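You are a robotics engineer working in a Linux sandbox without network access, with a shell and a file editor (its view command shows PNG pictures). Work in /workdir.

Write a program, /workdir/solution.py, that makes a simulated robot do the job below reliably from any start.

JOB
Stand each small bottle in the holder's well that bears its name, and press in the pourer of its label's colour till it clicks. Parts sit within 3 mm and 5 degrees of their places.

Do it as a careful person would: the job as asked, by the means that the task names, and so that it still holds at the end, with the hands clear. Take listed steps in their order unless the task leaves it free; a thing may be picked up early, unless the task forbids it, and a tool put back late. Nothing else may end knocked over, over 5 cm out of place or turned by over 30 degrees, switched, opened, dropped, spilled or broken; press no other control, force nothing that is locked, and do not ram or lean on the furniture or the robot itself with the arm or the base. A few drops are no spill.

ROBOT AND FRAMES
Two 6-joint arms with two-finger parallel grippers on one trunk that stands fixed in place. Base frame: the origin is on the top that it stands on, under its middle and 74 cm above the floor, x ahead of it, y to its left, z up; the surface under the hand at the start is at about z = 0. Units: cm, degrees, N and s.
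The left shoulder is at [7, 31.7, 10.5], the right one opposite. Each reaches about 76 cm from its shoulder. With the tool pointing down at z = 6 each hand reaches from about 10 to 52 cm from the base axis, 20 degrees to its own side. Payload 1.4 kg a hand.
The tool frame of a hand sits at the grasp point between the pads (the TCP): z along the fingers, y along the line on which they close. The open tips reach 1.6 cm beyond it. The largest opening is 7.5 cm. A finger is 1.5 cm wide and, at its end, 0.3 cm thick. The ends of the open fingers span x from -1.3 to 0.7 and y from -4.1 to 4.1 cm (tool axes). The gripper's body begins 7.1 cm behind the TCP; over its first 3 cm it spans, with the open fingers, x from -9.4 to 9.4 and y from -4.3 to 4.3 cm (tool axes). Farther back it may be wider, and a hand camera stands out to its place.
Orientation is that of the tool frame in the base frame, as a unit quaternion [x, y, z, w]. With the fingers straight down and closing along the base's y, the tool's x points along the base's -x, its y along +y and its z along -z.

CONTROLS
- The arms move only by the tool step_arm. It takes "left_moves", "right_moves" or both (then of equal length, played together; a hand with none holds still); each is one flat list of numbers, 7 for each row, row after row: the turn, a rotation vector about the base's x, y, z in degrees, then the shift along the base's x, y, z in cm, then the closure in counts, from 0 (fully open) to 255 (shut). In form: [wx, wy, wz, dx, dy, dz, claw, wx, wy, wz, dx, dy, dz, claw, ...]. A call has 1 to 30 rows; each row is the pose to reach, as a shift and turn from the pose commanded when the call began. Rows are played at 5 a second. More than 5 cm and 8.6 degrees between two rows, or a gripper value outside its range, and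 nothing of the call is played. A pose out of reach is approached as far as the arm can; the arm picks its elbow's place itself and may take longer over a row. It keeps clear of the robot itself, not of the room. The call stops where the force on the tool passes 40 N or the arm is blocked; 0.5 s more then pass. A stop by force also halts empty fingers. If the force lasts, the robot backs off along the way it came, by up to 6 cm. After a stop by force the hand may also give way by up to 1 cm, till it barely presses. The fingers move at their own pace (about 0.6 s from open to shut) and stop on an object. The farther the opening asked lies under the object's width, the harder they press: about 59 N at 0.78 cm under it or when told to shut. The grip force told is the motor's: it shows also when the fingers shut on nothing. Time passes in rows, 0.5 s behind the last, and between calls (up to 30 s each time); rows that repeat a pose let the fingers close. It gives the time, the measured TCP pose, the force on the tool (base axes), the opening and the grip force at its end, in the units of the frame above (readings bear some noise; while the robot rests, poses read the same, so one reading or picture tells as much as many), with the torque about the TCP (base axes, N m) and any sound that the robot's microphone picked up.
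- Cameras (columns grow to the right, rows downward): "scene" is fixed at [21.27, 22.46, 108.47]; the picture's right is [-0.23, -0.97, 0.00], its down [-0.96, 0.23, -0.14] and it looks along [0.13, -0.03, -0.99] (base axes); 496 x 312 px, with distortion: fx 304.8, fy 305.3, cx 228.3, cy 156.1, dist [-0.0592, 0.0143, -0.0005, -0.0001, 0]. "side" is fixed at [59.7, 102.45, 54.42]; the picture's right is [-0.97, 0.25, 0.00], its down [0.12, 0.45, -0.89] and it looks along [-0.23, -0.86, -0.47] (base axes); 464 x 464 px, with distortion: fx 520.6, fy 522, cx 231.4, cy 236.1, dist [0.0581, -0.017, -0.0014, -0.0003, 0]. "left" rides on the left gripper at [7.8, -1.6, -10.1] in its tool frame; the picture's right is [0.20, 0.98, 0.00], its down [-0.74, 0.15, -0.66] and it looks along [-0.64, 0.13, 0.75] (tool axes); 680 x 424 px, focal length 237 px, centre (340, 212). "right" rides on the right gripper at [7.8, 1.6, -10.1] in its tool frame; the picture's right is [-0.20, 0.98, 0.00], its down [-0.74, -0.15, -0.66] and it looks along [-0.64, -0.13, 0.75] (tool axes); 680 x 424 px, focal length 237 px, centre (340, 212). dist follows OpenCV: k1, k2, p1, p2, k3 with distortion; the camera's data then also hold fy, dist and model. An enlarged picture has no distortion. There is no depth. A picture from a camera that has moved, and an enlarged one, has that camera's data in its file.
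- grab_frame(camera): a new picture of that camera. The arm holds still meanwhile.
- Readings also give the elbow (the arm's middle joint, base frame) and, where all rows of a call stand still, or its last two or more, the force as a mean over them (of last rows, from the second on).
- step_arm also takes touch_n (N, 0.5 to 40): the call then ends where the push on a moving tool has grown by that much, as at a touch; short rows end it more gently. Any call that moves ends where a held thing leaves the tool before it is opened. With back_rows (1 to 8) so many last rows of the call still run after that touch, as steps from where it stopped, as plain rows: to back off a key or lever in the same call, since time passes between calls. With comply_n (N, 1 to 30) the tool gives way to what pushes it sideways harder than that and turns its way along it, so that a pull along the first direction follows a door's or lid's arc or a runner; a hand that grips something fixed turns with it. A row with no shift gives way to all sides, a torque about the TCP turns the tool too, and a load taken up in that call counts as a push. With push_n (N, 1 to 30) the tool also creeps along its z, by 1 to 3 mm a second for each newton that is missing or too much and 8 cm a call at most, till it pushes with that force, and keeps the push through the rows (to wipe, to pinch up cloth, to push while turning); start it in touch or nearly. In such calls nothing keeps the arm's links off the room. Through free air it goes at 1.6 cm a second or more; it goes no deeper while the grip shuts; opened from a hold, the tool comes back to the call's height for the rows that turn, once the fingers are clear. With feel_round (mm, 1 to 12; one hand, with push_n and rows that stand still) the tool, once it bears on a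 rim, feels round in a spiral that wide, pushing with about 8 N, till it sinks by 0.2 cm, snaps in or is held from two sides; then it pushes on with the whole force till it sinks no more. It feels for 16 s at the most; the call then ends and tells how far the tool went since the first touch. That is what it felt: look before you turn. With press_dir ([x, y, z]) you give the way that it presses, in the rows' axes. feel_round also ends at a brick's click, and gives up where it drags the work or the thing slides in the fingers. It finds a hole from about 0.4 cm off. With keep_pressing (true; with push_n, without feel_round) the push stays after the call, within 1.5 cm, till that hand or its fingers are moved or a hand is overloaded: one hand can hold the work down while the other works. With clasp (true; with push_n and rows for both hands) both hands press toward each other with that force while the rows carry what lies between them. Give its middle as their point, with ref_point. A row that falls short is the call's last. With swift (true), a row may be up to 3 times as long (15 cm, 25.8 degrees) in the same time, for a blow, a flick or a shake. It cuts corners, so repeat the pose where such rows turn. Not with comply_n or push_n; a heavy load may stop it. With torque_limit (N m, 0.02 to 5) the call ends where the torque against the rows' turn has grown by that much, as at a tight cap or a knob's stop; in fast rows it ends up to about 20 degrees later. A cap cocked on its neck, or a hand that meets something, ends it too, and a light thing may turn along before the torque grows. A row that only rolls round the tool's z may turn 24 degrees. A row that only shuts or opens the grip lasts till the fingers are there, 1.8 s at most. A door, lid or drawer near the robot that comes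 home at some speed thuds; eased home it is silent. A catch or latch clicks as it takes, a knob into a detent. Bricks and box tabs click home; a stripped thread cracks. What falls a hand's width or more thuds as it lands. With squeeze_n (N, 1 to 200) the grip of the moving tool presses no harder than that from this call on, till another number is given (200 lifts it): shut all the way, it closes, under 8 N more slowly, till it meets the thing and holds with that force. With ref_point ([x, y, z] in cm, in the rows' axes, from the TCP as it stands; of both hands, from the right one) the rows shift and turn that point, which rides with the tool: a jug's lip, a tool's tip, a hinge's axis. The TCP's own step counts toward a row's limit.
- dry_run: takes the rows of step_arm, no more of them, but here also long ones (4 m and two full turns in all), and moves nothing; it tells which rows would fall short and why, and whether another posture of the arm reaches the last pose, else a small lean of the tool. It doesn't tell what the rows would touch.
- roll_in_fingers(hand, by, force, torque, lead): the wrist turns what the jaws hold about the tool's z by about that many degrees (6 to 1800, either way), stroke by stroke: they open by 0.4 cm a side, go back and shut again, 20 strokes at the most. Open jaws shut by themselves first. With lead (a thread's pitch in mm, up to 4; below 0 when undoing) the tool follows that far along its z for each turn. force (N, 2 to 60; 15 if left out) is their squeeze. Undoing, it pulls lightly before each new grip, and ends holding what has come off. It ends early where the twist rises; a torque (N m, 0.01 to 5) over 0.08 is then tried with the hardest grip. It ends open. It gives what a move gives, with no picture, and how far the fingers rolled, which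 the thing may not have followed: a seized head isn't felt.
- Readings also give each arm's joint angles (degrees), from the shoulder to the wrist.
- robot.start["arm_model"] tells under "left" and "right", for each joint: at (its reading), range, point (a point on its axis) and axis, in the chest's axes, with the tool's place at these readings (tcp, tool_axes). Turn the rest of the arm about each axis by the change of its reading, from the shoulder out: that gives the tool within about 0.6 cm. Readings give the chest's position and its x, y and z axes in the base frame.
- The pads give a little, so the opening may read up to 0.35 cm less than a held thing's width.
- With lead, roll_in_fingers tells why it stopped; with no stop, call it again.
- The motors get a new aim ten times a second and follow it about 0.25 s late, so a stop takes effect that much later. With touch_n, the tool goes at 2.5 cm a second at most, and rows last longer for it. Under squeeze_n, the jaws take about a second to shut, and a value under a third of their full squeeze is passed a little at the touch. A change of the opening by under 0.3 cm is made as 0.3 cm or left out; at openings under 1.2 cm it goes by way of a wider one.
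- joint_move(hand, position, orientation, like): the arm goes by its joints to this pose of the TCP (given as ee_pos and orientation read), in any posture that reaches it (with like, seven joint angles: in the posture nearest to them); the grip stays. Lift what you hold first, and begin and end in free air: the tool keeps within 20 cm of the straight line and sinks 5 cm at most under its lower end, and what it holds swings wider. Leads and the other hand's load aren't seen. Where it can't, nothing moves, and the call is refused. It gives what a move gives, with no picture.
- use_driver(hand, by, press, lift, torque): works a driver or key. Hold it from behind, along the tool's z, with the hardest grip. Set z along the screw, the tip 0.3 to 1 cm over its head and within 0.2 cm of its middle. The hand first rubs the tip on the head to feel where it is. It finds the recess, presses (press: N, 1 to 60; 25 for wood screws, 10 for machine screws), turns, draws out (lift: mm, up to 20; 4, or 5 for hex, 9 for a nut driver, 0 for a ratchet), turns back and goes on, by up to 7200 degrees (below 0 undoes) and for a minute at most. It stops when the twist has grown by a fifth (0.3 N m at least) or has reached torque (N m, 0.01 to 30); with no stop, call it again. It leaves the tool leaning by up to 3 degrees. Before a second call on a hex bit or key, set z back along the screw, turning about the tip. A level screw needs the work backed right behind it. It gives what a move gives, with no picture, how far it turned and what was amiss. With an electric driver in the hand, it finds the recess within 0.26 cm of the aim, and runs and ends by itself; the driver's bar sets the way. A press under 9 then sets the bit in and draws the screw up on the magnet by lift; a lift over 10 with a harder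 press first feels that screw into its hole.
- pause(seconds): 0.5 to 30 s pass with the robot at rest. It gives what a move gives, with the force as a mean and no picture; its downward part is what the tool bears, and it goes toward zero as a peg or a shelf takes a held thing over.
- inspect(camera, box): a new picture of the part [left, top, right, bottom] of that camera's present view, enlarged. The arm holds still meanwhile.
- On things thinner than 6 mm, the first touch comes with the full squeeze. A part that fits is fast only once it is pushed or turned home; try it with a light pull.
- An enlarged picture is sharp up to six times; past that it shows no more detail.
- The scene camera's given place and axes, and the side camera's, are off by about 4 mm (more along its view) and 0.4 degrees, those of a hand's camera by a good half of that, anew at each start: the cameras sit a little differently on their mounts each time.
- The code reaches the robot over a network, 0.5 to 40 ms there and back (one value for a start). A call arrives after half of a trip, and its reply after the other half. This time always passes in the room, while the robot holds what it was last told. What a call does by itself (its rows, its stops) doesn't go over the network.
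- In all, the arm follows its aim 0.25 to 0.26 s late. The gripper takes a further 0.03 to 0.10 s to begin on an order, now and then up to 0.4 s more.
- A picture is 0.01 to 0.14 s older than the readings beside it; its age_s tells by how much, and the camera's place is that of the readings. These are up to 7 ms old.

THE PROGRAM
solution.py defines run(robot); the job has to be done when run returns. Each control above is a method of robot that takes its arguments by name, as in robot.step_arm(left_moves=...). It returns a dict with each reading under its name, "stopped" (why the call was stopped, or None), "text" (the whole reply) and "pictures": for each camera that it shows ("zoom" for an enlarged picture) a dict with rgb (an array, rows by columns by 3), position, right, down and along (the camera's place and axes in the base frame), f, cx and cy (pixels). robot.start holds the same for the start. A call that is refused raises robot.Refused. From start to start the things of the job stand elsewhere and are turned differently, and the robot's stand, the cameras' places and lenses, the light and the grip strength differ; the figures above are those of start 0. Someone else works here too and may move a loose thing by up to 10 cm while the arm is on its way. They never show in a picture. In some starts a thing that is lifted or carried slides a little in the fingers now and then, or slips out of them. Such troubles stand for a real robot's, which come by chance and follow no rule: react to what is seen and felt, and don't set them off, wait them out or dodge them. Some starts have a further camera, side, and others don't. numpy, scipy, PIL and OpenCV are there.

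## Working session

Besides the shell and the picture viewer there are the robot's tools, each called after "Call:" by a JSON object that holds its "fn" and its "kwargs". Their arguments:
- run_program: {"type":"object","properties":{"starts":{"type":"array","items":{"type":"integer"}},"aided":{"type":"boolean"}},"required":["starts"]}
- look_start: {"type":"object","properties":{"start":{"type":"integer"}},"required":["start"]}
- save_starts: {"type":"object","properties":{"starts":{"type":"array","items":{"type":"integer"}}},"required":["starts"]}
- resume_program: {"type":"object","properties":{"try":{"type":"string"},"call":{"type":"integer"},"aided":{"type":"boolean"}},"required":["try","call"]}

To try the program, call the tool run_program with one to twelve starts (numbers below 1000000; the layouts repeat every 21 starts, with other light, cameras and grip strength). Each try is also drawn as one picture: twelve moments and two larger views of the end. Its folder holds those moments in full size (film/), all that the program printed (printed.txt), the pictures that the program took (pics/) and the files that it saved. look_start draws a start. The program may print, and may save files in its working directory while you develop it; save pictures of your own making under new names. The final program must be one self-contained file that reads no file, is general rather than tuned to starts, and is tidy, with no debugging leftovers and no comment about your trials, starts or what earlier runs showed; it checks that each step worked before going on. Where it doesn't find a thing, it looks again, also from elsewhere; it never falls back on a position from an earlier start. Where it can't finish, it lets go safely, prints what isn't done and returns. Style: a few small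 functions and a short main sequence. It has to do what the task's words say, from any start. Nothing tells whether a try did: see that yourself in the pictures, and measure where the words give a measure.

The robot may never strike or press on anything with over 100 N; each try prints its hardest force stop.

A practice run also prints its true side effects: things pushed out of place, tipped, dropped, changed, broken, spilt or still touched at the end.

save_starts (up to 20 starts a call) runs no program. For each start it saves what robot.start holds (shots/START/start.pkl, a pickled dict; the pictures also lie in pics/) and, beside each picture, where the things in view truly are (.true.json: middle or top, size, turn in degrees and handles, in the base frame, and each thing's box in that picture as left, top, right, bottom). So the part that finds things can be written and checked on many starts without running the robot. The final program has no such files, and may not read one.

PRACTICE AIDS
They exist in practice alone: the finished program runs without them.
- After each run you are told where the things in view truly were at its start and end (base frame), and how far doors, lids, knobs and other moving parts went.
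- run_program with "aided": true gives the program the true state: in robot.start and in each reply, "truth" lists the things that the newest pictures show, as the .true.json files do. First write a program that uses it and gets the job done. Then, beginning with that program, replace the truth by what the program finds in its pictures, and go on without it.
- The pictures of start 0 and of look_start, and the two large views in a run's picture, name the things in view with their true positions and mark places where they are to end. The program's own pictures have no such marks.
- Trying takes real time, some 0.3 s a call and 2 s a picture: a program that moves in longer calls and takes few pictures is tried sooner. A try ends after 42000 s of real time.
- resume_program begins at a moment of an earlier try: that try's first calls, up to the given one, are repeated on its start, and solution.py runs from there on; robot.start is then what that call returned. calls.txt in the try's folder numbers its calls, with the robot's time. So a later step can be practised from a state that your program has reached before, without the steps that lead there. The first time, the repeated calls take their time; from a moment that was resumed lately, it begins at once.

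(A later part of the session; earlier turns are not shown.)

```bash
cd /workdir; cat src/c_arm.py
```

```text
# ---------------------------------------------------------------- the arm

# Joints: swivel, shoulder, elbow, wrist pitch, wrist yaw, roll. At zero the forearm is level and the tool
# points down. For each: its axis and its place in the link before it.
JOINTS = ((2, (0, 0, 0)), (1, (2, 0, 0)), (1, (0, 0, 26.4)), (1, (24.5, 0, 6)), (0, (0, 0, -7.4)), (2, (0, 0, 0)))
TOOL = pose((-4.4, 0, -16.63), (0, 180, 0))
LOWEST, HIGHEST = np.array([-146, -70, -80, -160, -86, -116]), np.array([146, 110, 75, -4, 86, 116])
SWEEP = np.array([0.6, 0.6, 0.5, 0.35, 0.3, 0.2])  # cm that the hand goes for each degree of a joint
SOFTNESS = 32.8 / np.array([80, 80, 80, 10, 10, 10])  # degrees of yield for each N cm of work per degree
PROBES = np.r_[np.zeros((1, 6)), np.eye(6)]  # each joint turned by a degree
FULL_OPENING = 7.5


def link_poses(base, q):
    """Poses of the six links and the tool, for one set of joint angles or many."""
    q, T, poses = np.radians(q), base, []
    for (axis, place), angle in zip(JOINTS, q.T):
        step = np.tile(pose(place), q.shape[:-1] + (1, 1))
        i, j = (axis + 1) % 3, (axis + 2) % 3
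        step[..., i, i] = step[..., j, j] = np.cos(angle)
        step[..., j, i], step[..., i, j] = np.sin(angle), -np.sin(angle)
        T = T @ step
        poses.append(T)
    return poses + [T @ TOOL]


def joint_angles(base, tool):
    """Joint angles for one tool pose or many; nan where it is too far."""
    W = inv(base) @ tool @ inv(TOOL)
    x, y, z = W[..., :3, 3].T
    swivel = np.arctan2(y, x)
    c, s = np.cos(swivel)[..., None], np.sin(swivel)[..., None]
    ahead, across = c * W[..., 0, :3] + s * W[..., 1, :3], c * W[..., 1, :3] - s * W[..., 0, :3]
    pitch = np.arctan2(ahead[..., 2], W[..., 2, 2])
    r, h = np.hypot(x, y) - 2 + 7.4 * np.sin(pitch), z + 7.4 * np.cos(pitch)
    upper, fore, span = 26.4, np.hypot(24.5, 6), np.hypot(r, h)
    with np.errstate(invalid="ignore"):
        shoulder = np.arctan2(r, h) - np.arccos((upper ** 2 + span ** 2 - fore ** 2) / (2 * upper * span))
        elbow = np.arccos((span ** 2 - upper ** 2 - fore ** 2) / (2 * upper * fore)) - np.arctan2(24.5, 6)
    return np.degrees(np.stack([swivel, shoulder, elbow, pitch - shoulder - elbow,
                                -np.arcsin(np.clip(across[..., 2], -1, 1)),
                                np.arctan2(across[..., 0], across[..., 1])], -1))


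def slack(q):
    """Degrees that are left to the nearest end of a joint's range."""
    return np.nan_to_num(np.minimum(q - LOWEST, HIGHEST - q).min(-1), nan=-99)


def hand_balls(opening, lens):
    """Balls (x, y, z, radius) that fill the hand, with more to spare the farther they are from the tips."""
    balls = [(x, side * (opening / 2 + r), z, r) for side in (-1, 1) for z, r, xs in (
        (1.45, 0.15, (-0.55, 0.55)), (0.3, 0.28, (-1.7, -0.6, 0.45)), (-1.2, 0.48, (-3, -1.4, 0.25)),
        (-3, 0.72, (-4.4, -2.2, 0)), (-5, 1.0, (-6.2, -3.2, -0.3)), (-6.4, 1.15, (-8.3, -5.7, -3, -0.4))) for x in xs]
    balls += [(*p, 1.5) for p in cuboid((-8, -5.5, -3, -0.5), (-3, 0, 3), [-8.4])]
    balls += [(-4.4, 0, z, 3.1) for z in (-11.5, -14.5, -17)]
    balls += [(x, lens[1, 3] * x / 8, -11.3, r) for x, r in ((1.5, 0.8), (4, 0.8), (6.5, 0.8), (8.8, 1.6))]
    balls = np.array(balls)
    balls[:, 3] += 0.08 * (1.45 - balls[:, 2])
    return balls


LINK_BALLS = [np.array([(0, 0, -7, 5.5), (1, 0, 0, 5.5)]), np.array([(0, 0, z, 4.2) for z in (6, 11, 16, 21, 26)]),
              np.array([(x, 0, 6, 4.2) for x in (3, 8, 13, 18, 24)]), np.array([(4, 0, -3, 4.0), (6.8, 0, -7.4, 5.0)])]


class Arm:
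    """One arm, with what is known of its errors. Its joint angles are those that the motors read."""

    def __init__(self, robot, hand):
        self.robot, self.hand, self.side = robot, hand, 1 if hand == "right" else -1
        start = robot.start
        self.base = pose(np.array(start["chest position"]) + [*start["arm_model"][hand]["point"][0][:2], 0])
        self.errors = np.zeros(15)  # of the joints' zeros, of the base's place and of the hand's pose
        self.drift = np.eye(4)  # what the last look has shown beyond these
        self.lag = np.outer([-1, 1], [0.25, 0.8, 0.8, 0.6, 0.65, 0.7])  # aim less reading, falling and rising
        self.claw, self.load, self.burden = 0, None, 0.0
        self.read(start)
        self.aim = self.q.copy()
        self.lens = inv(self.tool()) @ View(start["pictures"][hand]).pose

    def read(self, reply):
        a = reply[self.hand + "_joint angles"]
        q = np.array([self.side * a[0], a[1], a[3] - 90, a[4] - 90, self.side * (90 - a[5]), -self.side * a[6]])
        places = link_poses(self.base, q + PROBES)[-1][:, :3, 3]
        self.q = q + (reply[self.hand + "_ee_pos"] - places[0]) @ np.linalg.pinv(places[1:] - places[0])
        self.opening = reply[self.hand + "_opening"]
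        self.force = np.array(reply.get(self.hand + "_mean force", reply[self.hand + "_contact_force"]))
        self.reply = reply

    def tool(self, q=None):
        """Where the tool truly is, or would be at the joint angles q."""
        e = self.errors
        q = self.q if q is None else q
        return link_poses(pose(e[6:9]) @ self.base, q + e[:6])[-1] @ pose(e[9:12], e[12:]) @ self.drift

    def solve(self, tool):
        e = self.errors
        return joint_angles(pose(e[6:9]) @ self.base, tool @ inv(pose(e[9:12], e[12:]) @ self.drift)) - e[:6]

    def clearance(self, qs, things, opening, load=None):
        """For each set of joint angles, the least distance of arm, hand and load from things and each other."""
        fit = slack(qs) >= 0
        room = np.full(len(qs), -9.0)
        if fit.any():
            links = link_poses(pose(self.errors[6:9]) @ self.base, qs[fit] + self.errors[:6])
            tool, balls = self.tool(qs[fit]), hand_balls(opening, self.lens)
            if load:
                balls = np.r_[balls, np.c_[apply(load.pose, BALLS[load.kind][:, :3]), BALLS[load.kind][:, 3]]]
            groups = [*zip(links, LINK_BALLS), (tool, balls)]
            points = np.hstack([apply(T, group[:, :3]) for T, group in groups])
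            radii = np.concatenate([group[:, 3] for _, group in groups])
            own, hand = slice(0, 7), slice(-len(balls), None)
            apart = norm(points[:, hand, None] - points[:, None, own], axis=-1) - radii[own]
            room[fit] = np.min([(apart.min(2) - radii[hand]).min(1)]
                               + [(distance(thing, points[:, 4:]) - radii[4:]).min(1) for thing in things], 0)
        return room

    def give(self, q):
        """How far each joint yields to what bears down on the tool."""
        heights = link_poses(self.base, q + PROBES)[-1][:, 2, 3]
        return self.burden * (heights[0] - heights[1:]) * SOFTNESS

    def play(self, aims, **options):
        """Send one row for each set of joint angles."""
        for first in range(0, len(aims), 30):
            batch = np.array(aims[first:first + 30])
            origin = link_poses(self.base, self.aim)[-1]
            rows = [[*g[3:], *g[:3], self.claw] for g in (gap(origin, T) for T in link_poses(self.base, batch)[-1])]
            self.read(self.robot.step_arm(**{self.hand + "_moves": np.ravel(rows).tolist()}, **options))
            self.aim = batch[-1]
            if self.reply["stopped"]:
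                self.aim = self.q.copy()
                raise Setback(f"the arm was stopped: {self.reply['stopped']}")

    def follow(self, path, speed=3.5):
        """Go through the joint angles of a path at up to speed cm a row, leading each joint by its friction."""
        path = np.vstack([self.q, path])
        lead, aims = np.clip(self.aim - self.q + self.give(self.q), *self.lag), [self.aim]
        for before, q in zip(path, path[1:]):
            lead = np.where(q - before > 0.01, self.lag[1], np.where(q - before < -0.01, self.lag[0], lead))
            aims += steps(aims[-1], q + lead - self.give(q))
        aims = np.clip(aims, LOWEST - 2, HIGHEST + 2)
        tools = link_poses(self.base, aims)[-1]
        lengths = [max(norm(g[:3]) / speed, norm(g[3:]) / (2 * speed), 1e-6) for g in map(gap, tools, tools[1:])]
        done = np.r_[0, np.cumsum(lengths)]
        pace = np.minimum(1, 0.4 * np.minimum(np.arange(1, done[-1] + 3), np.arange(1, done[-1] + 3)[::-1]))
        marks = np.cumsum(pace) * done[-1] / pace.sum()
        self.play(list(np.array([np.interp(marks, done, joint) for joint in aims.T]).T) + [aims[-1]])
        self.learn(path[-1] - path[max(len(path) - 4, 0)], 0.6)

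    def learn(self, change, rate):
        """Note how far the joints that have just made a change trail their aims."""
        way = (change > 0).astype(int)
        trail = np.clip(self.aim - self.q + self.give(self.q), -2, 2)
        news = rate * (np.abs(change) > 0.05) * (trail - self.lag[way, range(6)])
        self.lag += np.where(way == [[0], [1]], news, -0.5 * news)

    def held(self, q=None):
        """The pose of the load, or of the tool if there is none."""
        return self.tool(q) @ self.load.pose if self.load else self.tool(q)

    def settle(self, goal, within=0.1, tries=6, learning=0.6):
        """Bring the load or the tool to a pose close by. Each joint that moves adds scatter, so few are used."""
        choices = np.array(list(itertools.product((0, 1), repeat=6)))[:, None]
        for _ in range(tries):
            misses = np.array([gap(T, goal) for T in self.held(self.q + PROBES)]) * [1, 1, 0.6, 0.05, 0.05, 0.02]
            slopes = (misses[0] - misses[1:]).T * choices
            changes = np.linalg.pinv(slopes, 0.003) @ misses[0]
            left = misses[0] - (slopes @ changes[..., None])[..., 0]
            best = ((left ** 2).sum(1) + 0.04 * (slopes ** 2).sum((1, 2)) + 2e-4 * (changes ** 2).sum(1)).argmin()
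            if norm(misses[0]) < within or not best:
                break
            change = changes[best]
            aim = np.where(choices[best, 0], self.q + change + np.where(change < 0, *self.lag) - self.give(self.q), self.aim)
            self.play(steps(self.aim, aim) + [aim])
            self.learn(change, learning)

    def glide(self, tool, speed=1.5):
        """Move the tool along a straight line."""
        path = self.solve(line(self.tool(), tool))[1:]
        if slack(path).min() < -2:
            raise Setback("a pose is out of reach")
        self.follow(path, speed)

    def grip(self, opening, **options):
        self.claw = round(255 * (1 - opening / FULL_OPENING))
        self.play([self.aim] * 5, **options)


def steps(start, goal):
    """Joint angles up to 2 degrees apart that lead to goal."""
    return list(np.linspace(start, goal, int(np.abs(goal - start).max() / 2) + 2)[1:])


def line(A, B):
    """Poses about 1 cm apart from A to B."""
    change = gap(A, B)
    count = int(max(norm(change[:3]), norm(change[3:]) / 4)) + 2
    return np.array([nudged(A, share * change) for share in np.linspace(0, 1, count)])


def route(nodes, joints_of, clearance_of, fare):
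    """The cheapest free path from the first node to the second, by way of the others, as joint angles."""
    room = clearance_of(joints_of(nodes))
    keep = (room > 2) | (np.arange(len(nodes)) < 2)
    nodes, room = nodes[keep], np.minimum(room[keep] - 0.3, 1.5)
    cost, paths = fare(nodes[:, None], nodes[None]) + 3, {}
    while True:
        before = dijkstra(cost, directed=False, indices=0, return_predecessors=True)[1]
        if before[1] < 0 or len(paths) > 600:
            raise Setback("no free way was found")
        stops = [1]
        while stops[0]:
            stops.insert(0, before[stops[0]])
        legs = list(zip(stops, stops[1:]))
        for a, b in legs:
            if (a, b) not in paths:
                share = np.linspace(0, 1, int(cost[a, b] / 1.5) + 2)
                qs = paths[a, b] = joints_of(nodes[a] + share[:, None] * (nodes[b] - nodes[a]))
                needed = np.minimum(1.5, np.minimum(room[a] + share * cost[a, b] / 8,
                                                    room[b] + (1 - share) * cost[a, b] / 8))
                if (clearance_of(qs) < needed).any() or np.abs(np.diff(qs, axis=0)).max() > 30:
                    cost[a, b] = cost[b, a] = 0
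        if all(cost[leg] for leg in legs):
            return np.vstack([paths[leg][1:] for leg in legs])


def travel(arm, goal, things):
    """Take the hand, and a pourer in it, to the joint angles goal."""
    rng = np.random.default_rng(0)
    start = np.clip(arm.q, LOWEST, HIGHEST)
    nodes = start + rng.random((400, 1)) * (goal - start)
    nodes += (rng.normal(0, 1, (400, 6)) * [10, 14, 12, 18, 15, 15] + [0, -14, -4, -18, 0, 0]) * rng.random((400, 1)) * 2
    path = route(np.vstack([start, goal, nodes]), lambda q: q,
                 lambda q: arm.clearance(q, things, arm.opening, arm.load),
                 lambda a, b: norm((a - b) * SWEEP, axis=-1))
    arm.follow(path)
    arm.drift = np.eye(4)


def carry(arm, goal, things):
    """Take an upright bottle to the tool pose goal, without tipping it and as low as the way allows."""
    def polar(tool):
        foot = (tool @ arm.load.pose)[:3, 3]
        heading = heading_of(arm, foot)
        swing = (np.degrees(np.arctan2(-tool[0, 1], tool[1, 1])) - heading + 180) % 360 - 180
        return np.array([heading, norm((foot - arm.base[:3, 3])[:2]), foot[2], swing])

    def frame(node):
        return pose([*arm.base[:2, 3], 0], node[0] * UP) @ pose((node[1], 0, node[2]), node[3] * UP)

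    ends, rng = np.array([polar(arm.tool()), polar(goal)]), np.random.default_rng(0)
    held = inv(frame(ends[1])) @ goal
    nodes = ends[0] + rng.random((600, 1)) * (ends[1] - ends[0]) + rng.normal(0, 1, (600, 4)) * [12, 8, 0, 15]
    nodes[:, 2] = 2.5 + 16 * rng.random(600) ** 2
    arm.follow(route(np.vstack([ends, nodes]), lambda ns: arm.solve(np.array([frame(n) for n in ns]) @ held),
                     lambda q: arm.clearance(q, things, arm.opening, arm.load),
                     lambda a, b: norm((a - b) * [0.65, 1, 2, 0.3], axis=-1)), 2.5)
    arm.drift = np.eye(4)


def heading_of(arm, point):
    x, y = (point - arm.base[:3, 3])[:2]
    return np.degrees(np.arctan2(y, x))
```

```bash
cd /workdir; cat src/d_seeing.py
```

```text
# ---------------------------------------------------------------- seeing

HUES = {  # hue, its tolerance, and the saturations between which the shade comes in
    "blue": (221, 25, 0.2, 0.4), "green": (115, 38, 0.15, 0.35), "red": (358, 9, 0.35, 0.55),
    "orange": (23, 7, 0.42, 0.68), "wood": (34, 8, 0.15, 0.3)}


def likeness(rgb, shade):
    """How well each pixel shows a shade, from 0 to 1."""
    h, s, v = cv2.split(cv2.cvtColor(rgb, cv2.COLOR_RGB2HSV))
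    if shade == "dark":
        return ramp(v, 0.55, 0.15) * ramp(s * v, 0.12, 0.05)
    if shade == "slate":
        red, _, blue = cv2.split(rgb)
        return ramp((red - blue) / (red + blue + 0.15), 0.14, 0.02) * ramp(v, 0.65, 0.42) * ramp(s * v, 0.2, 0.12)
    if shade == "paper":
        return ramp(v, 0.4, 0.75) * ramp(s, 0.4, 0.25)
    hue, width, pale, full = HUES[shade]
    like = ramp(np.abs((h - hue + 180) % 360 - 180), width + 7, width) * ramp(s, pale, full) * ramp(v, 0.04, 0.1)
    return like * np.minimum(1.6 * v, 1 + v / 2) if shade == "wood" else like


class View:
    """A picture with its camera."""

    def __init__(self, picture):
        self.rgb = picture["rgb"].astype(np.float32) / 255
        self.size = np.array(self.rgb.shape[1::-1])
        axes = np.array([picture["right"], picture["down"], picture["along"]]).T
        self.pose = pose(picture["position"], Rotation.from_matrix(axes).as_matrix())
        self.f = np.array([picture["f"], picture.get("fy", picture["f"])])
        self.centre = np.array([picture["cx"], picture["cy"]]) - 0.5
        self.bend = picture.get("dist", (0, 0))
        self.on_hand, self.blurred = False, {}

    def pixels(self, local):
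        """Pixels of points that are given in the camera's frame."""
        xy = local[..., :2] / np.maximum(local[..., 2:], 0.01)
        r2 = np.minimum((xy ** 2).sum(-1, keepdims=True), 2)
        return self.centre + self.f * xy * (1 + self.bend[0] * r2 + self.bend[1] * r2 ** 2)

    def project(self, points):
        return self.pixels(apply(inv(self.pose), points))

    def holds(self, uv, margin=0):
        return ((uv >= margin) & (uv <= self.size - 1 - margin)).all(-1)

    def sample(self, uv, blur):
        if blur not in self.blurred:
            self.blurred[blur] = cv2.GaussianBlur(self.rgb, (0, 0), blur)
        return cv2.remap(self.blurred[blur], uv.astype(np.float32), None, cv2.INTER_LINEAR,
                         borderMode=cv2.BORDER_REPLICATE)

    def tint(self, points, shade):
        uv = self.project(points)
        return likeness(self.sample(uv, 1.0), shade) * self.holds(uv)


def find_edges(view, corners, reach, shade, sign, roughness=0.0):
    """Seek a patch's edge within reach cm of its outline; corners are in the camera's frame.

    Gives a function from the corners to the edge's misses, and a weight for each miss.
    """
    uv = view.pixels(corners)
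    if corners[:, 2].min() < 1 or (uv.max(0) < 0).any() or (uv.min(0) > view.size).any():
        return None
    a = cv2.convexHull(uv.astype(np.float32), returnPoints=False).ravel()
    b = np.roll(a, -1)
    run = np.cumsum(norm(uv[b] - uv[a], axis=1) + 1e-6)
    marks = np.arange(2, run[-1], max(4, run[-1] / 120))
    k = np.searchsorted(run, marks)
    a, b = a[k], b[k]
    back = ((run[k] - marks) / (norm(uv[b] - uv[a], axis=1) + 1e-6))[:, None]
    keep = view.holds(uv[a] * back + uv[b] * (1 - back), 4)
    if not keep.any():
        return None
    a, b, back = a[keep], b[keep], back[keep]
    spots, outward = uv[a] * back + uv[b] * (1 - back), sign * unit(uv[b] - uv[a])[:, ::-1] * [1, -1]
    span = reach * view.f[0] / corners[:, 2].mean()
    step = max(1, round(span / 10))
    half = max(2, int(span / step))
    rgb = view.sample(spots[:, None] + step * np.arange(-half - 3, half + 4)[:, None] * outward[:, None], 0.7 * step)
    like = likeness(rgb, shade)
    contrast = norm(rgb[:, 4:-2] - rgb[:, 2:-4], axis=2) / (norm(rgb[:, 3:-3], axis=2) + 0.15)
    score = contrast * np.clip((like[:, :-6] + like[:, 1:-5] - like[:, 5:-1] - like[:, 6:]) / 2, 0, 1)
    best = np.clip((score * np.exp(-0.7 * np.linspace(-1, 1, 2 * half + 1) ** 2)).argmax(1), 1, 2 * half - 1)
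    low, peak, high = (contrast[range(len(best)), best + i] for i in (-1, 0, 1))
    shift = best - half + np.clip((high - low) / np.maximum(4 * peak - 2 * low - 2 * high, 1e-6), -1, 1)
    found = (spots * outward).sum(1) + step * shift

    def misses(moved):
        uv = view.pixels(moved)
        return (((uv[a] * back + uv[b] * (1 - back)) * outward).sum(1) - found) / max(0.6, span / 6, span * roughness / reach)

    return misses, ramp(score[range(len(best)), best], 0.01, 0.05)


def fit_outlines(views, things, arrange, spread, reaches):
    """Fit unknowns x, expected within spread of zero, to the things' outlines in the views.

    arrange(x) gives the cameras' poses and the things' poses. Returns x, its covariance and, for each view
    and thing, the share of each patch's outline that was seen where it belongs.
    """
    spread = np.array(spread, float)
    patches = [outlines(thing) for thing in things]
    keys = [(v, t, p) for v in range(len(views)) for t in range(len(things)) for p in range(len(patches[t]))]

    def corners(x, wanted):
        cameras, poses = arrange(x)
        seen_from = [[inv(C) @ T for T in poses] for C in cameras]
        return [apply(seen_from[v][t], patches[t][p][0]) for v, t, p in wanted]

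    x, firmness = np.zeros(len(spread)), np.diag(spread ** -2)
    shares = [np.zeros((len(views), len(p))) for p in patches]
    for reach in reaches:
        edges = {(v, t, p): find_edges(views[v], c, reach, *patches[t][p][1:])
                 for (v, t, p), c in zip(keys, corners(x, keys))}
        edges = {key: edge for key, edge in edges.items() if edge}
        if not edges:
            return x, inv(firmness), shares
        tried = np.array([np.concatenate([misses(c) for (misses, _), c in zip(edges.values(), corners(x + d, edges))])
                          for d in np.r_[np.zeros((1, len(x))), 1e-3 * np.eye(len(x))]])
        miss, slope = tried[0], (tried[1:] - tried[0]).T / 1e-3
        trust, step = np.concatenate([weight for _, weight in edges.values()]), np.zeros(len(x))
        for width in (6, 4, 3, 2, 1.5, 1.5):
            weight = 0.25 * trust / (1 + ((miss + slope @ step) / width) ** 2) ** 2
            firmness = slope.T @ (slope * weight[:, None]) + np.diag(spread ** -2)
            step = -np.linalg.solve(firmness, slope.T @ (weight * miss) + x / spread ** 2)
        x = x + step
    hits = np.split(trust * (np.abs(miss + slope @ step) < 2.5), np.cumsum([len(w) for _, w in edges.values()]))
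    for (v, t, p), hit in zip(edges, hits):
        shares[t][v, p] = hit.sum() / max(len(hit), 12)
    return x, inv(firmness), shares


def narrowing(reach, last):
    return np.r_[reach, np.geomspace(reach, last, 6), last]


def locate(views, thing, spread, reach, last=0.15):
    """Fit one thing's pose, with the cameras where they are; gives the shares of its outlines seen."""
    x, _, shares = fit_outlines(views, [thing], lambda x: ([v.pose for v in views], [moved(thing, x)]),
                                spread, narrowing(reach, last))
    thing.pose = moved(thing, x)
    return shares[0]


GRID = np.stack(np.meshgrid(np.arange(-20, 100.0), np.arange(-90, 90.0), [0.0], indexing="ij"), -1)[:, :, 0]


def scan(views, probes, yaws):
    """The pose on the table at which probes (x, y, z, shade, weight) score best."""
    maps = {(z, shade): sum(view.tint(GRID + z * UP, shade) for view in views)
            for z, shade in {probe[2:4] for probe in probes}}
    best = (-np.inf, None)
    for yaw in yaws:
        turn = pose(turn=yaw * UP)
        score = sum(weight * np.roll(maps[z, shade], -np.rint(apply(turn, (x, y, 0))[:2]).astype(int), (0, 1))
                    for x, y, z, shade, weight in probes)
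        if score.max() > best[0]:
            best = (score.max(), pose(GRID.reshape(-1, 3)[score.argmax()]) @ turn)
    return best[1]


def match(views, corners, shade, poses, lid=None):
    """For each pose, how well the views show a patch's shade inside its outline, but for a lid, and not round it."""
    ways, score = ring(1, 0, corners=12)[:, :2], np.zeros(len(poses))
    for view in views:
        seen = inv(view.pose) @ poses
        middle = apply(seen, [corners.mean(0)])[:, 0]
        shown = np.flatnonzero(view.holds(view.pixels(middle)) & (middle[:, 2] > 5))
        if len(shown):
            uv = view.pixels(apply(seen[shown], corners))
            rim = np.take_along_axis(uv, (ways @ uv.transpose(0, 2, 1)).argmax(2)[..., None], 1)
            inner = np.hstack([rim + share * (uv.mean(1, keepdims=True) - rim) for share in (0.15, 0.35, 0.6)])
            outer = rim + ways * 0.5 * view.f[0] / middle[shown, 2, None, None]
            bare = np.ones(inner.shape[:2])
            if lid is not None:
                bare = (inner @ ways.T > (view.pixels(apply(seen[shown], lid)) @ ways.T).max(1)[:, None]).any(2)
            inside = (likeness(view.sample(inner, 0.7), shade) * bare).sum(1) / np.maximum(bare.sum(1), 12)
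            score[shown] += np.maximum(inside - likeness(view.sample(outer, 0.7), shade).mean(1), 0) ** 2
    return score


def spout_match(views, poses):
    """For each pose of a pourer, how clearly the views show a narrow streak along its spout."""
    score = 0
    for view in views:
        local = apply(inv(view.pose) @ poses, SPOUT)
        uv = view.pixels(local)
        across = unit(np.gradient(uv, axis=1))[..., ::-1] * [1, -1] * view.f[0] / np.maximum(local[..., 2:], 5)
        rgb = np.array([view.sample(uv + offset * across, 0.7) for offset in np.linspace(-0.6, 0.6, 7)])
        streak = norm(np.diff(rgb, axis=0), axis=-1).sum(0) - norm(rgb[0] - rgb[-1], axis=-1)
        score += (ramp(streak / (norm(rgb, axis=-1).mean(0) + 0.15), 0.05, 0.5) * view.holds(uv)).mean(1) ** 2
    return score


def shifted(T, shifts):
    poses = np.tile(T, (len(shifts), 1, 1))
    poses[:, :3, 3] += shifts
    return poses


def turn_spout(views, pourer):
    """Turn a pourer about its axis till its bent spout lies where the views show it."""
    poses = pourer.pose @ np.array([pose(turn=spin * UP) for spin in range(0, 360, 10)])
    pourer.pose = poses[spout_match(views, poses).argmax()]


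def likely_places(views, corners, shade, points, count, lid=None):
    """The few points, well apart, about which a patch is seen best."""
    if len(points):
        points = points[np.max([view.tint(points[None] + corners.mean(0), shade)[0] for view in views], 0) > 0.15]
    score = match(views, corners, shade, shifted(pose(), points), lid)
    while count and score.max(initial=0) > 0.05:
        best, count = points[score.argmax()], count - 1
        score[norm(points - best, axis=1) < 3] = 0
        near = best + cuboid(*[np.linspace(-0.75, 0.75, 7)] * 2, [0])
        yield near[match(views, corners, shade, shifted(pose(), near), lid).argmax()]


def spot_bottle(views, colour, places, others):
    """The bottle of this colour that the views show best at one of the places, and how sure that is."""
    found = [(None, 0)]
    label, lid = (patch[0][::2] for patch in outlines(Thing("bottle", pose(), colour))[:2])
    for place in likely_places(views, label, colour, places, 3, lid):
        bottle = Thing("bottle", pose(place), colour)
        if min(distance(other, place + UP * 2) for other in others if other.kind == "holder") < 2:
            bottle.pose[2, 3] = WELL_FLOOR
        shares = locate(views, bottle, (1, 1, 0.01, 0.01, 0.01, 0.01), 1, 0.3)
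        found.append((bottle, (shares[:, 0] ** 2 + shares[:, 0] * shares[:, 2]).sum()))
    return max(found, key=lambda pair: pair[1])


def spot_pourer(views, colour, places, others):
    """The same for a pourer, in any of the ways in which it can rest among the others."""
    found = [(None, 0)]
    collar, cork = (patch[0][::3] for patch in outlines(Thing("pourer", pose(), colour)))
    ball = np.r_[ring(1.3, 0, corners=8), ring(0.9, 0.9, corners=8), ring(0.9, -0.9, corners=8)]
    for height, lean in RESTS:
        points = places + height * UP
        room = np.min([distance(other, points) for other in others], 0)
        points = points[(room > 0.3) & (room < (np.inf if height < 2 else 3))]
        for point in likely_places(views, ball, colour, points, 2):
            poses = np.array([pose(point, yaw * UP) @ pose(turn=(0, lean, 0)) @ pose(-COLLAR * UP, spin * UP)
                              for yaw in range(0, 360, 12 if lean else 360) for spin in range(0, 360, 60)])
            score = match(views, collar, colour, poses) + match(views, cork, "dark", poses)
            pourer = Thing("pourer", poses[(score + 0.5 * spout_match(views, poses)).argmax()], colour)
            shares = locate(views, pourer, (0.5, 0.5, 0.1, 1, 1, 6), 0.6, 0.2)
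            filled = [match([view], collar, colour, pourer.pose[None])[0] for view in views]
            found.append((pourer, shares[:, 0] ** 2 @ filled))
    return max(found, key=lambda pair: pair[1])


def spot_block(views, *_):
    """The same for the black block with its row of holes."""
    probes = [(x, y, BLOCK_TOP, "slate", 1) for x in (-9, -5, 0, 5, 9) for y in (-2, 0, 2)]
    probes += [(x, y, BLOCK_TOP, "slate", -1) for x in (-9, -5, 0, 5, 9) for y in (-4, 4)]
    probes += [(x, y, BLOCK_TOP, "slate", -1) for x in (-11.5, 11.5) for y in (-1, 1)]
    block = Thing("block", scan(views, probes, range(0, 180, 4)))
    return block, (locate(views, block, (2, 2, 0.01, 0.01, 0.01, 8), 1.5, 0.3)[:, 0] ** 2).sum()


SPOTTERS = {"bottle": spot_bottle, "pourer": spot_pourer, "block": spot_block}
```

```bash
cd /workdir; cat src/e_looking.py src/f_bench.py src/g_moves.py src/h_job.py
```

```text
# ---------------------------------------------------------------- looking

def box_round(view, point, radius):
    """The box in a whole picture that holds a ball, moved in from the picture's borders."""
    local = apply(inv(view.pose), point)
    half = np.clip(radius * view.f[0] * norm(local) / local[2] ** 2 / view.size[1], 1 / 12, 0.49) * view.size
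    middle = np.clip(view.pixels(local), half, view.size - half)
    return [int(b) for b in (*(middle - half), *(middle + half))]


def hand_views(arm, *balls):
    """The hand camera's whole picture, and an enlarged one of each ball (point, radius)."""
    views = [View(arm.robot.grab_frame(camera=arm.hand)["pictures"][arm.hand])]
    views[0].pose = arm.tool() @ arm.lens
    for point, radius in balls:
        box = box_round(views[0], point, radius)
        views.append(View(arm.robot.inspect(camera=arm.hand, box=box)["pictures"]["zoom"]))
        views[-1].pose = views[0].pose
    return views


def look(arm, views, spreads, hand_spread, reach, last=0.1):
    """Correct the hand's pose, and those of things, by the hand camera's views.

    spreads tells for each thing how far it may be off (None: not at all); for the load, in the tool's axes.
    Gives the shares of each thing's outlines that were seen, and the covariance of the hand's pose.
    """
    things, tool = list(spreads), arm.tool()
    loose = [thing for thing in things if spreads[thing] is not None]

    def changed(x):
        changes = dict(zip(loose, x[6:].reshape(-1, 6)))
        return {thing: moved(thing, changes[thing]) if thing in changes else thing.pose for thing in things}

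    def arrange(x):
        hand = nudged(tool, x[:6])
        return [hand @ arm.lens] * len(views), [hand @ T if t is arm.load else T for t, T in changed(x).items()]

    spread = np.concatenate([np.repeat(hand_spread, 3)] + [spreads[thing] for thing in loose])
    x, covariance, shares = fit_outlines(views, things, arrange, spread, narrowing(reach, last))
    for thing, T in changed(x).items():
        thing.pose = T
    arm.drift = arm.drift @ inv(tool) @ nudged(tool, x[:6])
    for view in views:
        view.pose = arm.tool() @ arm.lens
    return dict(zip(things, shares)), covariance[:6, :6]


def leaning(place, heading, lean, roll=0, sideways=0):
    """A tool pose whose fingers point down, swung toward a heading by lean."""
    return (pose(place, heading * UP) @ pose(turn=(0, -lean, 0)) @ pose(turn=(sideways, 0, 0))
            @ pose(turn=roll * UP) @ pose(turn=(0, 180, 0)))


def lookout(arm, heading, reach=16, height=24, lean=24, roll=0, sideways=0):
    """Joint angles that hold the hand above everything on the table."""
    place = apply(pose([*arm.base[:2, 3], 0], heading * UP), (reach, 0, height))
    return arm.solve(leaning(place, heading, lean, roll, sideways))


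def find_holder(views):
    probes = [(x + dx, -4.65, HOLDER_TOP, colour, 1) for x, colour in zip(WELLS, COLOURS) for dx in (-3, 0, 3)]
    probes += [(x, y, HOLDER_TOP, "wood", 0.3) for x in (-16.5, -8.5, 0, 8.5, 16.5) for y in (-2, 0.5, 3)]
    probes += [(x, -1, HOLDER_TOP, colour, -1) for x, colour in zip(WELLS, COLOURS) if colour != "orange"]
    return Thing("holder", scan(views, probes, range(-180, 1, 3)), COLOURS)


def find_leaflet(views, holder):
    heights = [(15.1 * share, 26.5 * share) for share in (0.06, 0.3, 0.6)]
    probes = [(x, y, z, "paper", 1) for x in (-19.5, -10, 0, 10, 19.5) for y, z in heights]
    probes += [(x, y, z, "paper", -1) for x in (-22.5, 22.5) for y, z in heights]
    probes += [(x, -1.5, 0, "paper", -1) for x in (-19.5, -10, 0, 10, 19.5)]
    facing = np.degrees(np.arctan2(holder.pose[1, 0], holder.pose[0, 0]))
    leaflet = Thing("leaflet", scan(views, probes, facing + np.arange(-45, 46, 3)))
    locate(views, leaflet, (2, 2, 0.3, 0.3, 0.3, 4), 2, 0.4)
    return leaflet


def fit_errors(arm, views, sightings):
    """Fit the camera's place on the hand to the fingers in its views, and the arm's errors to its sightings."""
    lens = arm.lens
    x = fit_outlines(views, [Thing("fingers", pose())], lambda x: ([nudged(lens, x)] * len(views), [pose()]),
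                     [0.25] * 6, narrowing(0.7, 0.12))[0]
    arm.lens, arm.drift = nudged(lens, x * [1, 1, 1, 0, 0, 0]), np.eye(4)
    spread = np.repeat([2.5, 2.5, 0.8, 0.12, 0.3], 3)

    def misses(x):
        arm.errors = x * spread
        return np.concatenate([x] + [firmness @ gap(arm.tool(q), camera @ inv(arm.lens))
                                     for q, camera, firmness in sightings])

    arm.errors = least_squares(misses, np.zeros(15), loss="soft_l1", f_scale=3).x * spread


def calibrate(arm, holder, things):
    """Find the arm's errors by looking at the holder from several postures."""
    middle = holder.pose[:3, 3]
    heading, reach = heading_of(arm, middle), norm((middle - arm.base[:3, 3])[:2])
    views, sightings = [], []
    for turn, nearer, lean, roll, sideways in ((0, 12, 24, 0, 0), (20, 4, 25, -80, 0), (15, 8, 30, -30, -30),
                                               (0, 14, 50, 0, 0), (-15, 8, 30, 30, 30), (-20, 4, 25, 80, 0)):
        goal = lookout(arm, heading + turn, max(reach - nearer, 18), 22, lean, roll, sideways)
        if arm.clearance(goal[None], things, FULL_OPENING)[0] > 1.5:
            travel(arm, goal, things)
            views += hand_views(arm)
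            look(arm, views[-1:], {holder: None}, (1.5, 4), 3, 0.5)
            shares, covariance = look(arm, views[-1:], {holder: None}, (1.5, 4), 0.6, 0.2)
            if shares[holder].sum() > 3:
                firmness = np.linalg.cholesky(inv(covariance + np.diag(np.repeat([0.05, 0.15], 3) ** 2))).T
                sightings.append((arm.q, views[-1].pose, firmness))
            fit_errors(arm, views, sightings)
    if len(sightings) < 3:
        raise Setback("the hand camera does not show the holder")


class Bench:
    """The arm that does the work, and what is known of the things round it."""

    def __init__(self, robot):
        self.robot, self.overview = robot, View(robot.start["pictures"]["scene"])
        self.holder = find_holder([self.overview])
        arms = [Arm(robot, hand) for hand in ("left", "right")]
        self.arm, idle = sorted(arms, key=lambda arm: norm(arm.base[:2, 3] - self.holder.pose[:2, 3]))
        self.fixed = [Thing("pole", pose()), Thing("arm", pose([*idle.base[:2, 3], 0], idle.q[0] * UP))]
        self.scene_error, self.loose = 0, {}

    def around(self, *but):
        """All that is in the way."""
        return [t for t in (TABLE, *self.fixed, *self.loose.values()) if t not in but and t is not self.arm.load]

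    def well(self, colour):
        """The pose of a bottle that stands in the well with its name."""
        return self.holder.pose @ pose((WELLS[COLOURS.index(colour)], 0, WELL_FLOOR))

    def from_above(self, point, radius):
        view = View(self.robot.inspect(camera="scene", box=box_round(self.overview, point, radius))["pictures"]["zoom"])
        view.pose = raised(view.pose, -self.scene_error)
        return view

    def prepare(self):
        """Swing the arm aside, find the holder and the leaflet, and learn the arm's errors."""
        arm, here = self.arm, self.arm.tool()[:3, 3]
        arm.glide(arm.tool(lookout(arm, heading_of(arm, here), norm((here - arm.base[:3, 3])[:2]), lean=28)), 3)
        for aside in (-70, 45, -100):
            travel(arm, lookout(arm, heading_of(arm, self.holder.pose[:3, 3]) + arm.side * aside), [CROWD, *self.fixed])
            whole = [View(self.robot.grab_frame(camera="scene")["pictures"]["scene"])]
            self.holder = holder = find_holder(whole)
            views = [self.from_above(apply(holder.pose, (x, -1, 3)), 9) for x in (-8, 8)]
            locate(views, holder, (2, 2, 1, 0.01, 0.01, 4), 1.5, 0.3)
            if locate(views, holder, (2, 2, 1, 0.01, 0.01, 4), 0.3, 0.12)[:, ::3].max(0).min() > 0.5:
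                self.scene_error, holder.pose[2, 3] = holder.pose[2, 3], 0
                self.fixed += [holder, find_leaflet(whole, holder)]
                return calibrate(arm, holder, [CROWD, *self.around()])
        raise Setback("the holder with its four names was not found")

    def tour(self, shift):
        """Views of the whole work area: from the hand all round, and from above while the arm is aside."""
        arm, things, views = self.arm, [CROWD, *self.around()], []
        heading = heading_of(arm, self.holder.pose[:3, 3]) + shift
        for turn, reach, roll in ((-10, 28, -80), (-60, 28, 80), (-45, 16, 0), (0, 17, 0), (45, 16, 0),
                                  (60, 28, -80), (10, 28, 80)):
            goals = np.array([lookout(arm, heading + share * turn, reach + more, roll=roll)
                              for share in (1, 0.8, 0.6) for more in (0, -5, 5)])
            free = arm.clearance(goals, things, FULL_OPENING) > 2
            if free.any():
                travel(arm, goals[free.argmax()], things)
                views += hand_views(arm)
                look(arm, views[-1:], {self.holder: None}, (0.2, 0.4), 0.8, 0.25)
                arm.drift = np.eye(4)
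            if abs(turn) == 45:
                opposite = pose([*arm.base[:2, 3], 0], (heading - 0.7 * turn) * UP)
                views += [self.from_above(apply(opposite, (r, 0, 0)), 19) for r in (22, 48)]
        return views

    def survey(self):
        """Find all loose things anew; look again from elsewhere while one is missing."""
        views, places = [], GRID[norm(GRID - self.arm.base[:3, 3], axis=-1) < 80]
        for shift in (0, 18, -18):
            views += self.tour(shift)
            self.loose = {}
            for kind, colour in [("block", None), *itertools.product(("bottle", "pourer"), COLOURS)]:
                thing, sureness = SPOTTERS[kind](views, colour, places, self.around(TABLE))
                if sureness > 1:
                    self.loose[kind, colour] = thing
            if len(self.loose) == 9:
                break


# ---------------------------------------------------------------- taking and setting down

BACK = {"bottle": 8, "pourer": 6}  # how far the hand stands off before and after a hold
WEIGHT = {"bottle": 3, "pourer": 0.2}
MARGINS = {"bottle": (1.05,), "pourer": (1.1, 0.6, 0.3)}  # between an open finger and the thing


def spun(T, angles=range(0, 360, 10)):
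    """Poses of a round thing turned about its axis; at 0 its x points as far down as it can."""
    y = unit(np.cross(T[:3, 2], [0.02, 0, -1]))
    return pose(T[:3, 3], np.c_[np.cross(y, T[:3, 2]), y, T[:3, 2]]) @ np.array([pose(turn=a * UP) for a in angles])


def grips(kind):
    """Ways to hold a thing: its pose in the tool's frame, its width between the fingers, and a cost."""
    if kind == "bottle":
        return [(inv(leaning(height * UP, 0, lean)), width, cost + lean / 40)
                for height, width, cost in ((6.6, 5.4, 0), (11, 2.5, 2)) for lean in range(12, 70, 8)]
    return [(pose(depth * UP) @ inv(leaning(height * UP, 0, lean, roll)), width, cost + abs(lean - 70) / 40)
            for height, depth, width, cost in ((COLLAR, 0.6, 3, 0), (COLLAR, 1.1, 3, 1), (0.9, 1.0, 1.5, 3))
            for lean in range(30, 121, 10) for roll in (0, 180)]


def appraise(arm, tools, kind, opening, things):
    """A cost for each tool pose at which the hand is to take or leave a thing; infinite where it cannot."""
    ways = [tools @ pose(-back * UP) for back in (0, 1, 3, BACK[kind])] + [raised(tools, 2), raised(tools, 4)]
    qs = np.array([arm.solve(way) for way in ways])
    costs, able = np.full(len(tools), np.inf), (slack(qs) > 1).all(0) & (np.abs(qs - qs[0]).max((0, 2)) < 50)
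    able[able] = arm.clearance(qs[0, able], [TABLE], opening) > 0.15
    if able.any():
        qs = qs[:, able]
        room = arm.clearance(qs.reshape(-1, 6), things, opening).reshape(len(ways), -1).min(0)
        strain = 2 * ramp(slack(qs[0]), 12, 0) + (qs[0, :, 4] / 50) ** 2 + (qs[0, :, 5] / 120) ** 2
        costs[able] = np.where(room > 0.03, 1.5 * ramp(room, 2, 0) + 4 * ramp(room, 0.5, 0) + strain, np.inf)
    return costs


def choose_grasp(bench, thing, ways, destinations):
    """The best tool pose and opening for taking a thing so that it can be left at one of the destinations."""
    arm, others, best = bench.arm, bench.around(thing, TABLE), (np.inf, None, None)
    for held, width, cost in sorted(ways, key=lambda way: way[2]):
        if cost >= best[0]:
            break
        tools = spun(thing.pose) @ inv(held)
        tools = tools[arm.clearance(arm.solve(tools), [thing], width + 2 * MARGINS[thing.kind][-1]) > 0.05]
        options = [(np.inf, None, None)]
        for margin in MARGINS[thing.kind] if len(tools) else ():
            costs = appraise(arm, tools, thing.kind, width + 2 * margin, others) + cost + 0.5 / margin
            options.append((costs.min(), tools[costs.argmin()], width + 2 * margin))
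        cost, tool, opening = min(options, key=lambda option: option[0])
        if cost < best[0] and destinations is not None:
            cost += appraise(arm, destinations @ inv(held), thing.kind, width + 2, others).min()
        if cost < best[0]:
            best = (cost, tool, opening)
    return best[1:]


def sight(bench, thing, reach, spread=0.7):
    """Look at a thing from close by, and correct its pose, its neighbours' and the hand's."""
    arm, spreads = bench.arm, {bench.holder: None}
    for other in bench.loose.values():
        if other is not arm.load and distance(other, thing.middle()) < 6:
            spreads[other] = (0.3, 0.3, 0.03, 0.1, 0.1, 2)
    low, upright = thing.pose[2, 3] < 0.5 or thing.middle()[2] < 2, thing.kind == "bottle"
    spreads[thing] = (spread, spread, 0.03 if low else spread, *[0.5 if low else 5] * 2, 0.1 if upright else 6)
    views = hand_views(arm, (thing.middle(), 7 if upright else 5))
    shares = look(arm, views, spreads, (0.25, 0.4), reach)[0][thing]
    if shares[:, 0].max() < 0.3:
        raise Setback(f"the {thing.colour} {thing.kind} is not where it was")
    if thing.kind == "pourer":
        turn_spout(views, thing)


def reach_for(bench, thing, ways, destinations=None):
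    """Put the open fingers round a thing, looking at it again on the way."""
    arm, stand_off = bench.arm, pose(-BACK[thing.kind] * UP)
    for attempt in range(4):
        tool, opening = choose_grasp(bench, thing, ways, destinations)
        if tool is None:
            raise Setback(f"there is no way to take the {thing.colour} {thing.kind}")
        arm.grip(opening)
        miss = gap(arm.tool(), tool @ stand_off)
        if attempt and norm(miss[:3]) < 3 and norm(miss[3:]) < 16:
            break
        travel(arm, arm.solve(tool @ stand_off), bench.around())
        sight(bench, thing, 1.0)
    else:
        raise Setback(f"the hand found no good stand at the {thing.colour} {thing.kind}")
    held = inv(tool) @ thing.pose
    for back in (2.5, 0):
        poses = thing.pose @ np.array([pose(turn=spin * UP) for spin in range(360)]) @ inv(held)
        tool = poses[np.einsum("nij,ij->n", poses[:, :3, :3], tool[:3, :3]).argmax()]
        arm.glide(tool @ pose(-back * UP), 1.2)
        arm.settle(tool @ pose(-back * UP), 0.12 if opening < 4.5 else 0.2)
        if back:
            sight(bench, thing, 0.5, 0.3)
    return opening


def take(bench, thing, destinations):
    """Grip a thing and lift it."""
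    arm = bench.arm
    reach_for(bench, thing, grips(thing.kind), destinations)
    arm.grip(0)
    if arm.opening < 1:
        raise Setback(f"the fingers missed the {thing.colour} {thing.kind}")
    thing.pose = inv(arm.tool()) @ thing.pose
    thing.pose[1, 3] -= thing.middle()[1]
    arm.load, arm.burden = thing, WEIGHT[thing.kind]
    arm.glide(raised(arm.tool(), 4), 1)


def bring(bench, destinations, height):
    """Bring the load to hover over the best of the destinations, and give that one."""
    arm, load = bench.arm, bench.arm.load
    costs = appraise(arm, destinations @ inv(load.pose), load.kind, arm.opening + 2, bench.around(TABLE))
    if not np.isfinite(costs.min()):
        raise Setback(f"the {load.colour} {load.kind} cannot be brought to its place as it is held")
    goal = raised(destinations[costs.argmin()], height) @ inv(load.pose)
    if load.kind == "bottle":
        carry(arm, goal, bench.around())
    else:
        travel(arm, arm.solve(goal), bench.around())
    return destinations[costs.argmin()]


def let_go(bench):
    """Open the fingers and draw the hand back."""
    arm, load = bench.arm, bench.arm.load
    if load:
        load.pose, arm.load = arm.tool() @ load.pose, None
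    arm.burden = 0
    arm.grip(min(arm.opening + 2.2, FULL_OPENING))
    arm.glide(arm.tool() @ pose(-BACK[load.kind if load else "pourer"] * UP))


def upright_at(T, place):
    """The upright pose at a place that is turned least from T."""
    return pose(place, Rotation.align_vectors([UP], [T[:3, 2]])[0].as_matrix() @ T[:3, :3])


def line_up(bench, host, seat, height, within):
    """Hold the load upright and at a height over its seat, a pose in the host's frame, as the camera shows it."""
    arm, load = bench.arm, bench.arm.load
    for attempt in range(7):
        spreads = {bench.holder: None, load: (0.3, 0.05, 0.3, 1.5, 4, 1.5)}
        spreads.setdefault(host, (0.1, 0.1, 0.02, 0.7, 0.7, 0.01))
        views = hand_views(arm, (apply(arm.tool() @ load.pose, UP * (5 if load.kind == "bottle" else 0)),
                                 7 if load.kind == "bottle" else 5))
        shares = look(arm, views, spreads, (0.3, 0.5), 0.4 if attempt else 1.0)[0]
        if min(shares[thing].max() for thing in (load, host)) < 0.3:
            raise Setback(f"the {load.colour} {load.kind} or its place is not seen")
        now = arm.held()
        goal = upright_at(now, raised(host.pose @ seat, height)[:3, 3])
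        miss = gap(now, goal)
        if norm(miss[:2]) < within * (1 + attempt / 8) and abs(miss[2]) < 0.3 and norm(miss[3:]) < 2:
            return goal
        if norm(miss[:3]) > 0.7:
            arm.glide(goal @ inv(load.pose), 1)
        arm.settle(goal, 0.7 * within, 4)
    raise Setback(f"the {load.colour} {load.kind} could not be lined up")


def lower(arm, start, depth):
    """Lower the load from the pose start till it bears on something; gives how far it went."""
    for down in np.arange(0.4, depth + 0.9, 0.4):
        arm.settle(raised(start, -down), 0, 1, 0)
        gone = (start - arm.held())[2, 3]
        if gone > depth or down - gone > 0.45:
            break
    return gone


# ---------------------------------------------------------------- the job

def stand_bottle(bench, colour):
    """Stand a bottle in the well that bears its name."""
    bottle, seats = bench.loose["bottle", colour], spun(bench.well(colour))
    take(bench, bottle, seats)
    bring(bench, seats, 4)
    start = line_up(bench, bench.holder, inv(bench.holder.pose) @ bench.well(colour), 3, 0.1)
    if lower(bench.arm, start, 3) < 2.4:
        raise Setback(f"the {colour} bottle did not go into its well")
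    let_go(bench)
    sight(bench, bottle, 0.5, 0.3)
```

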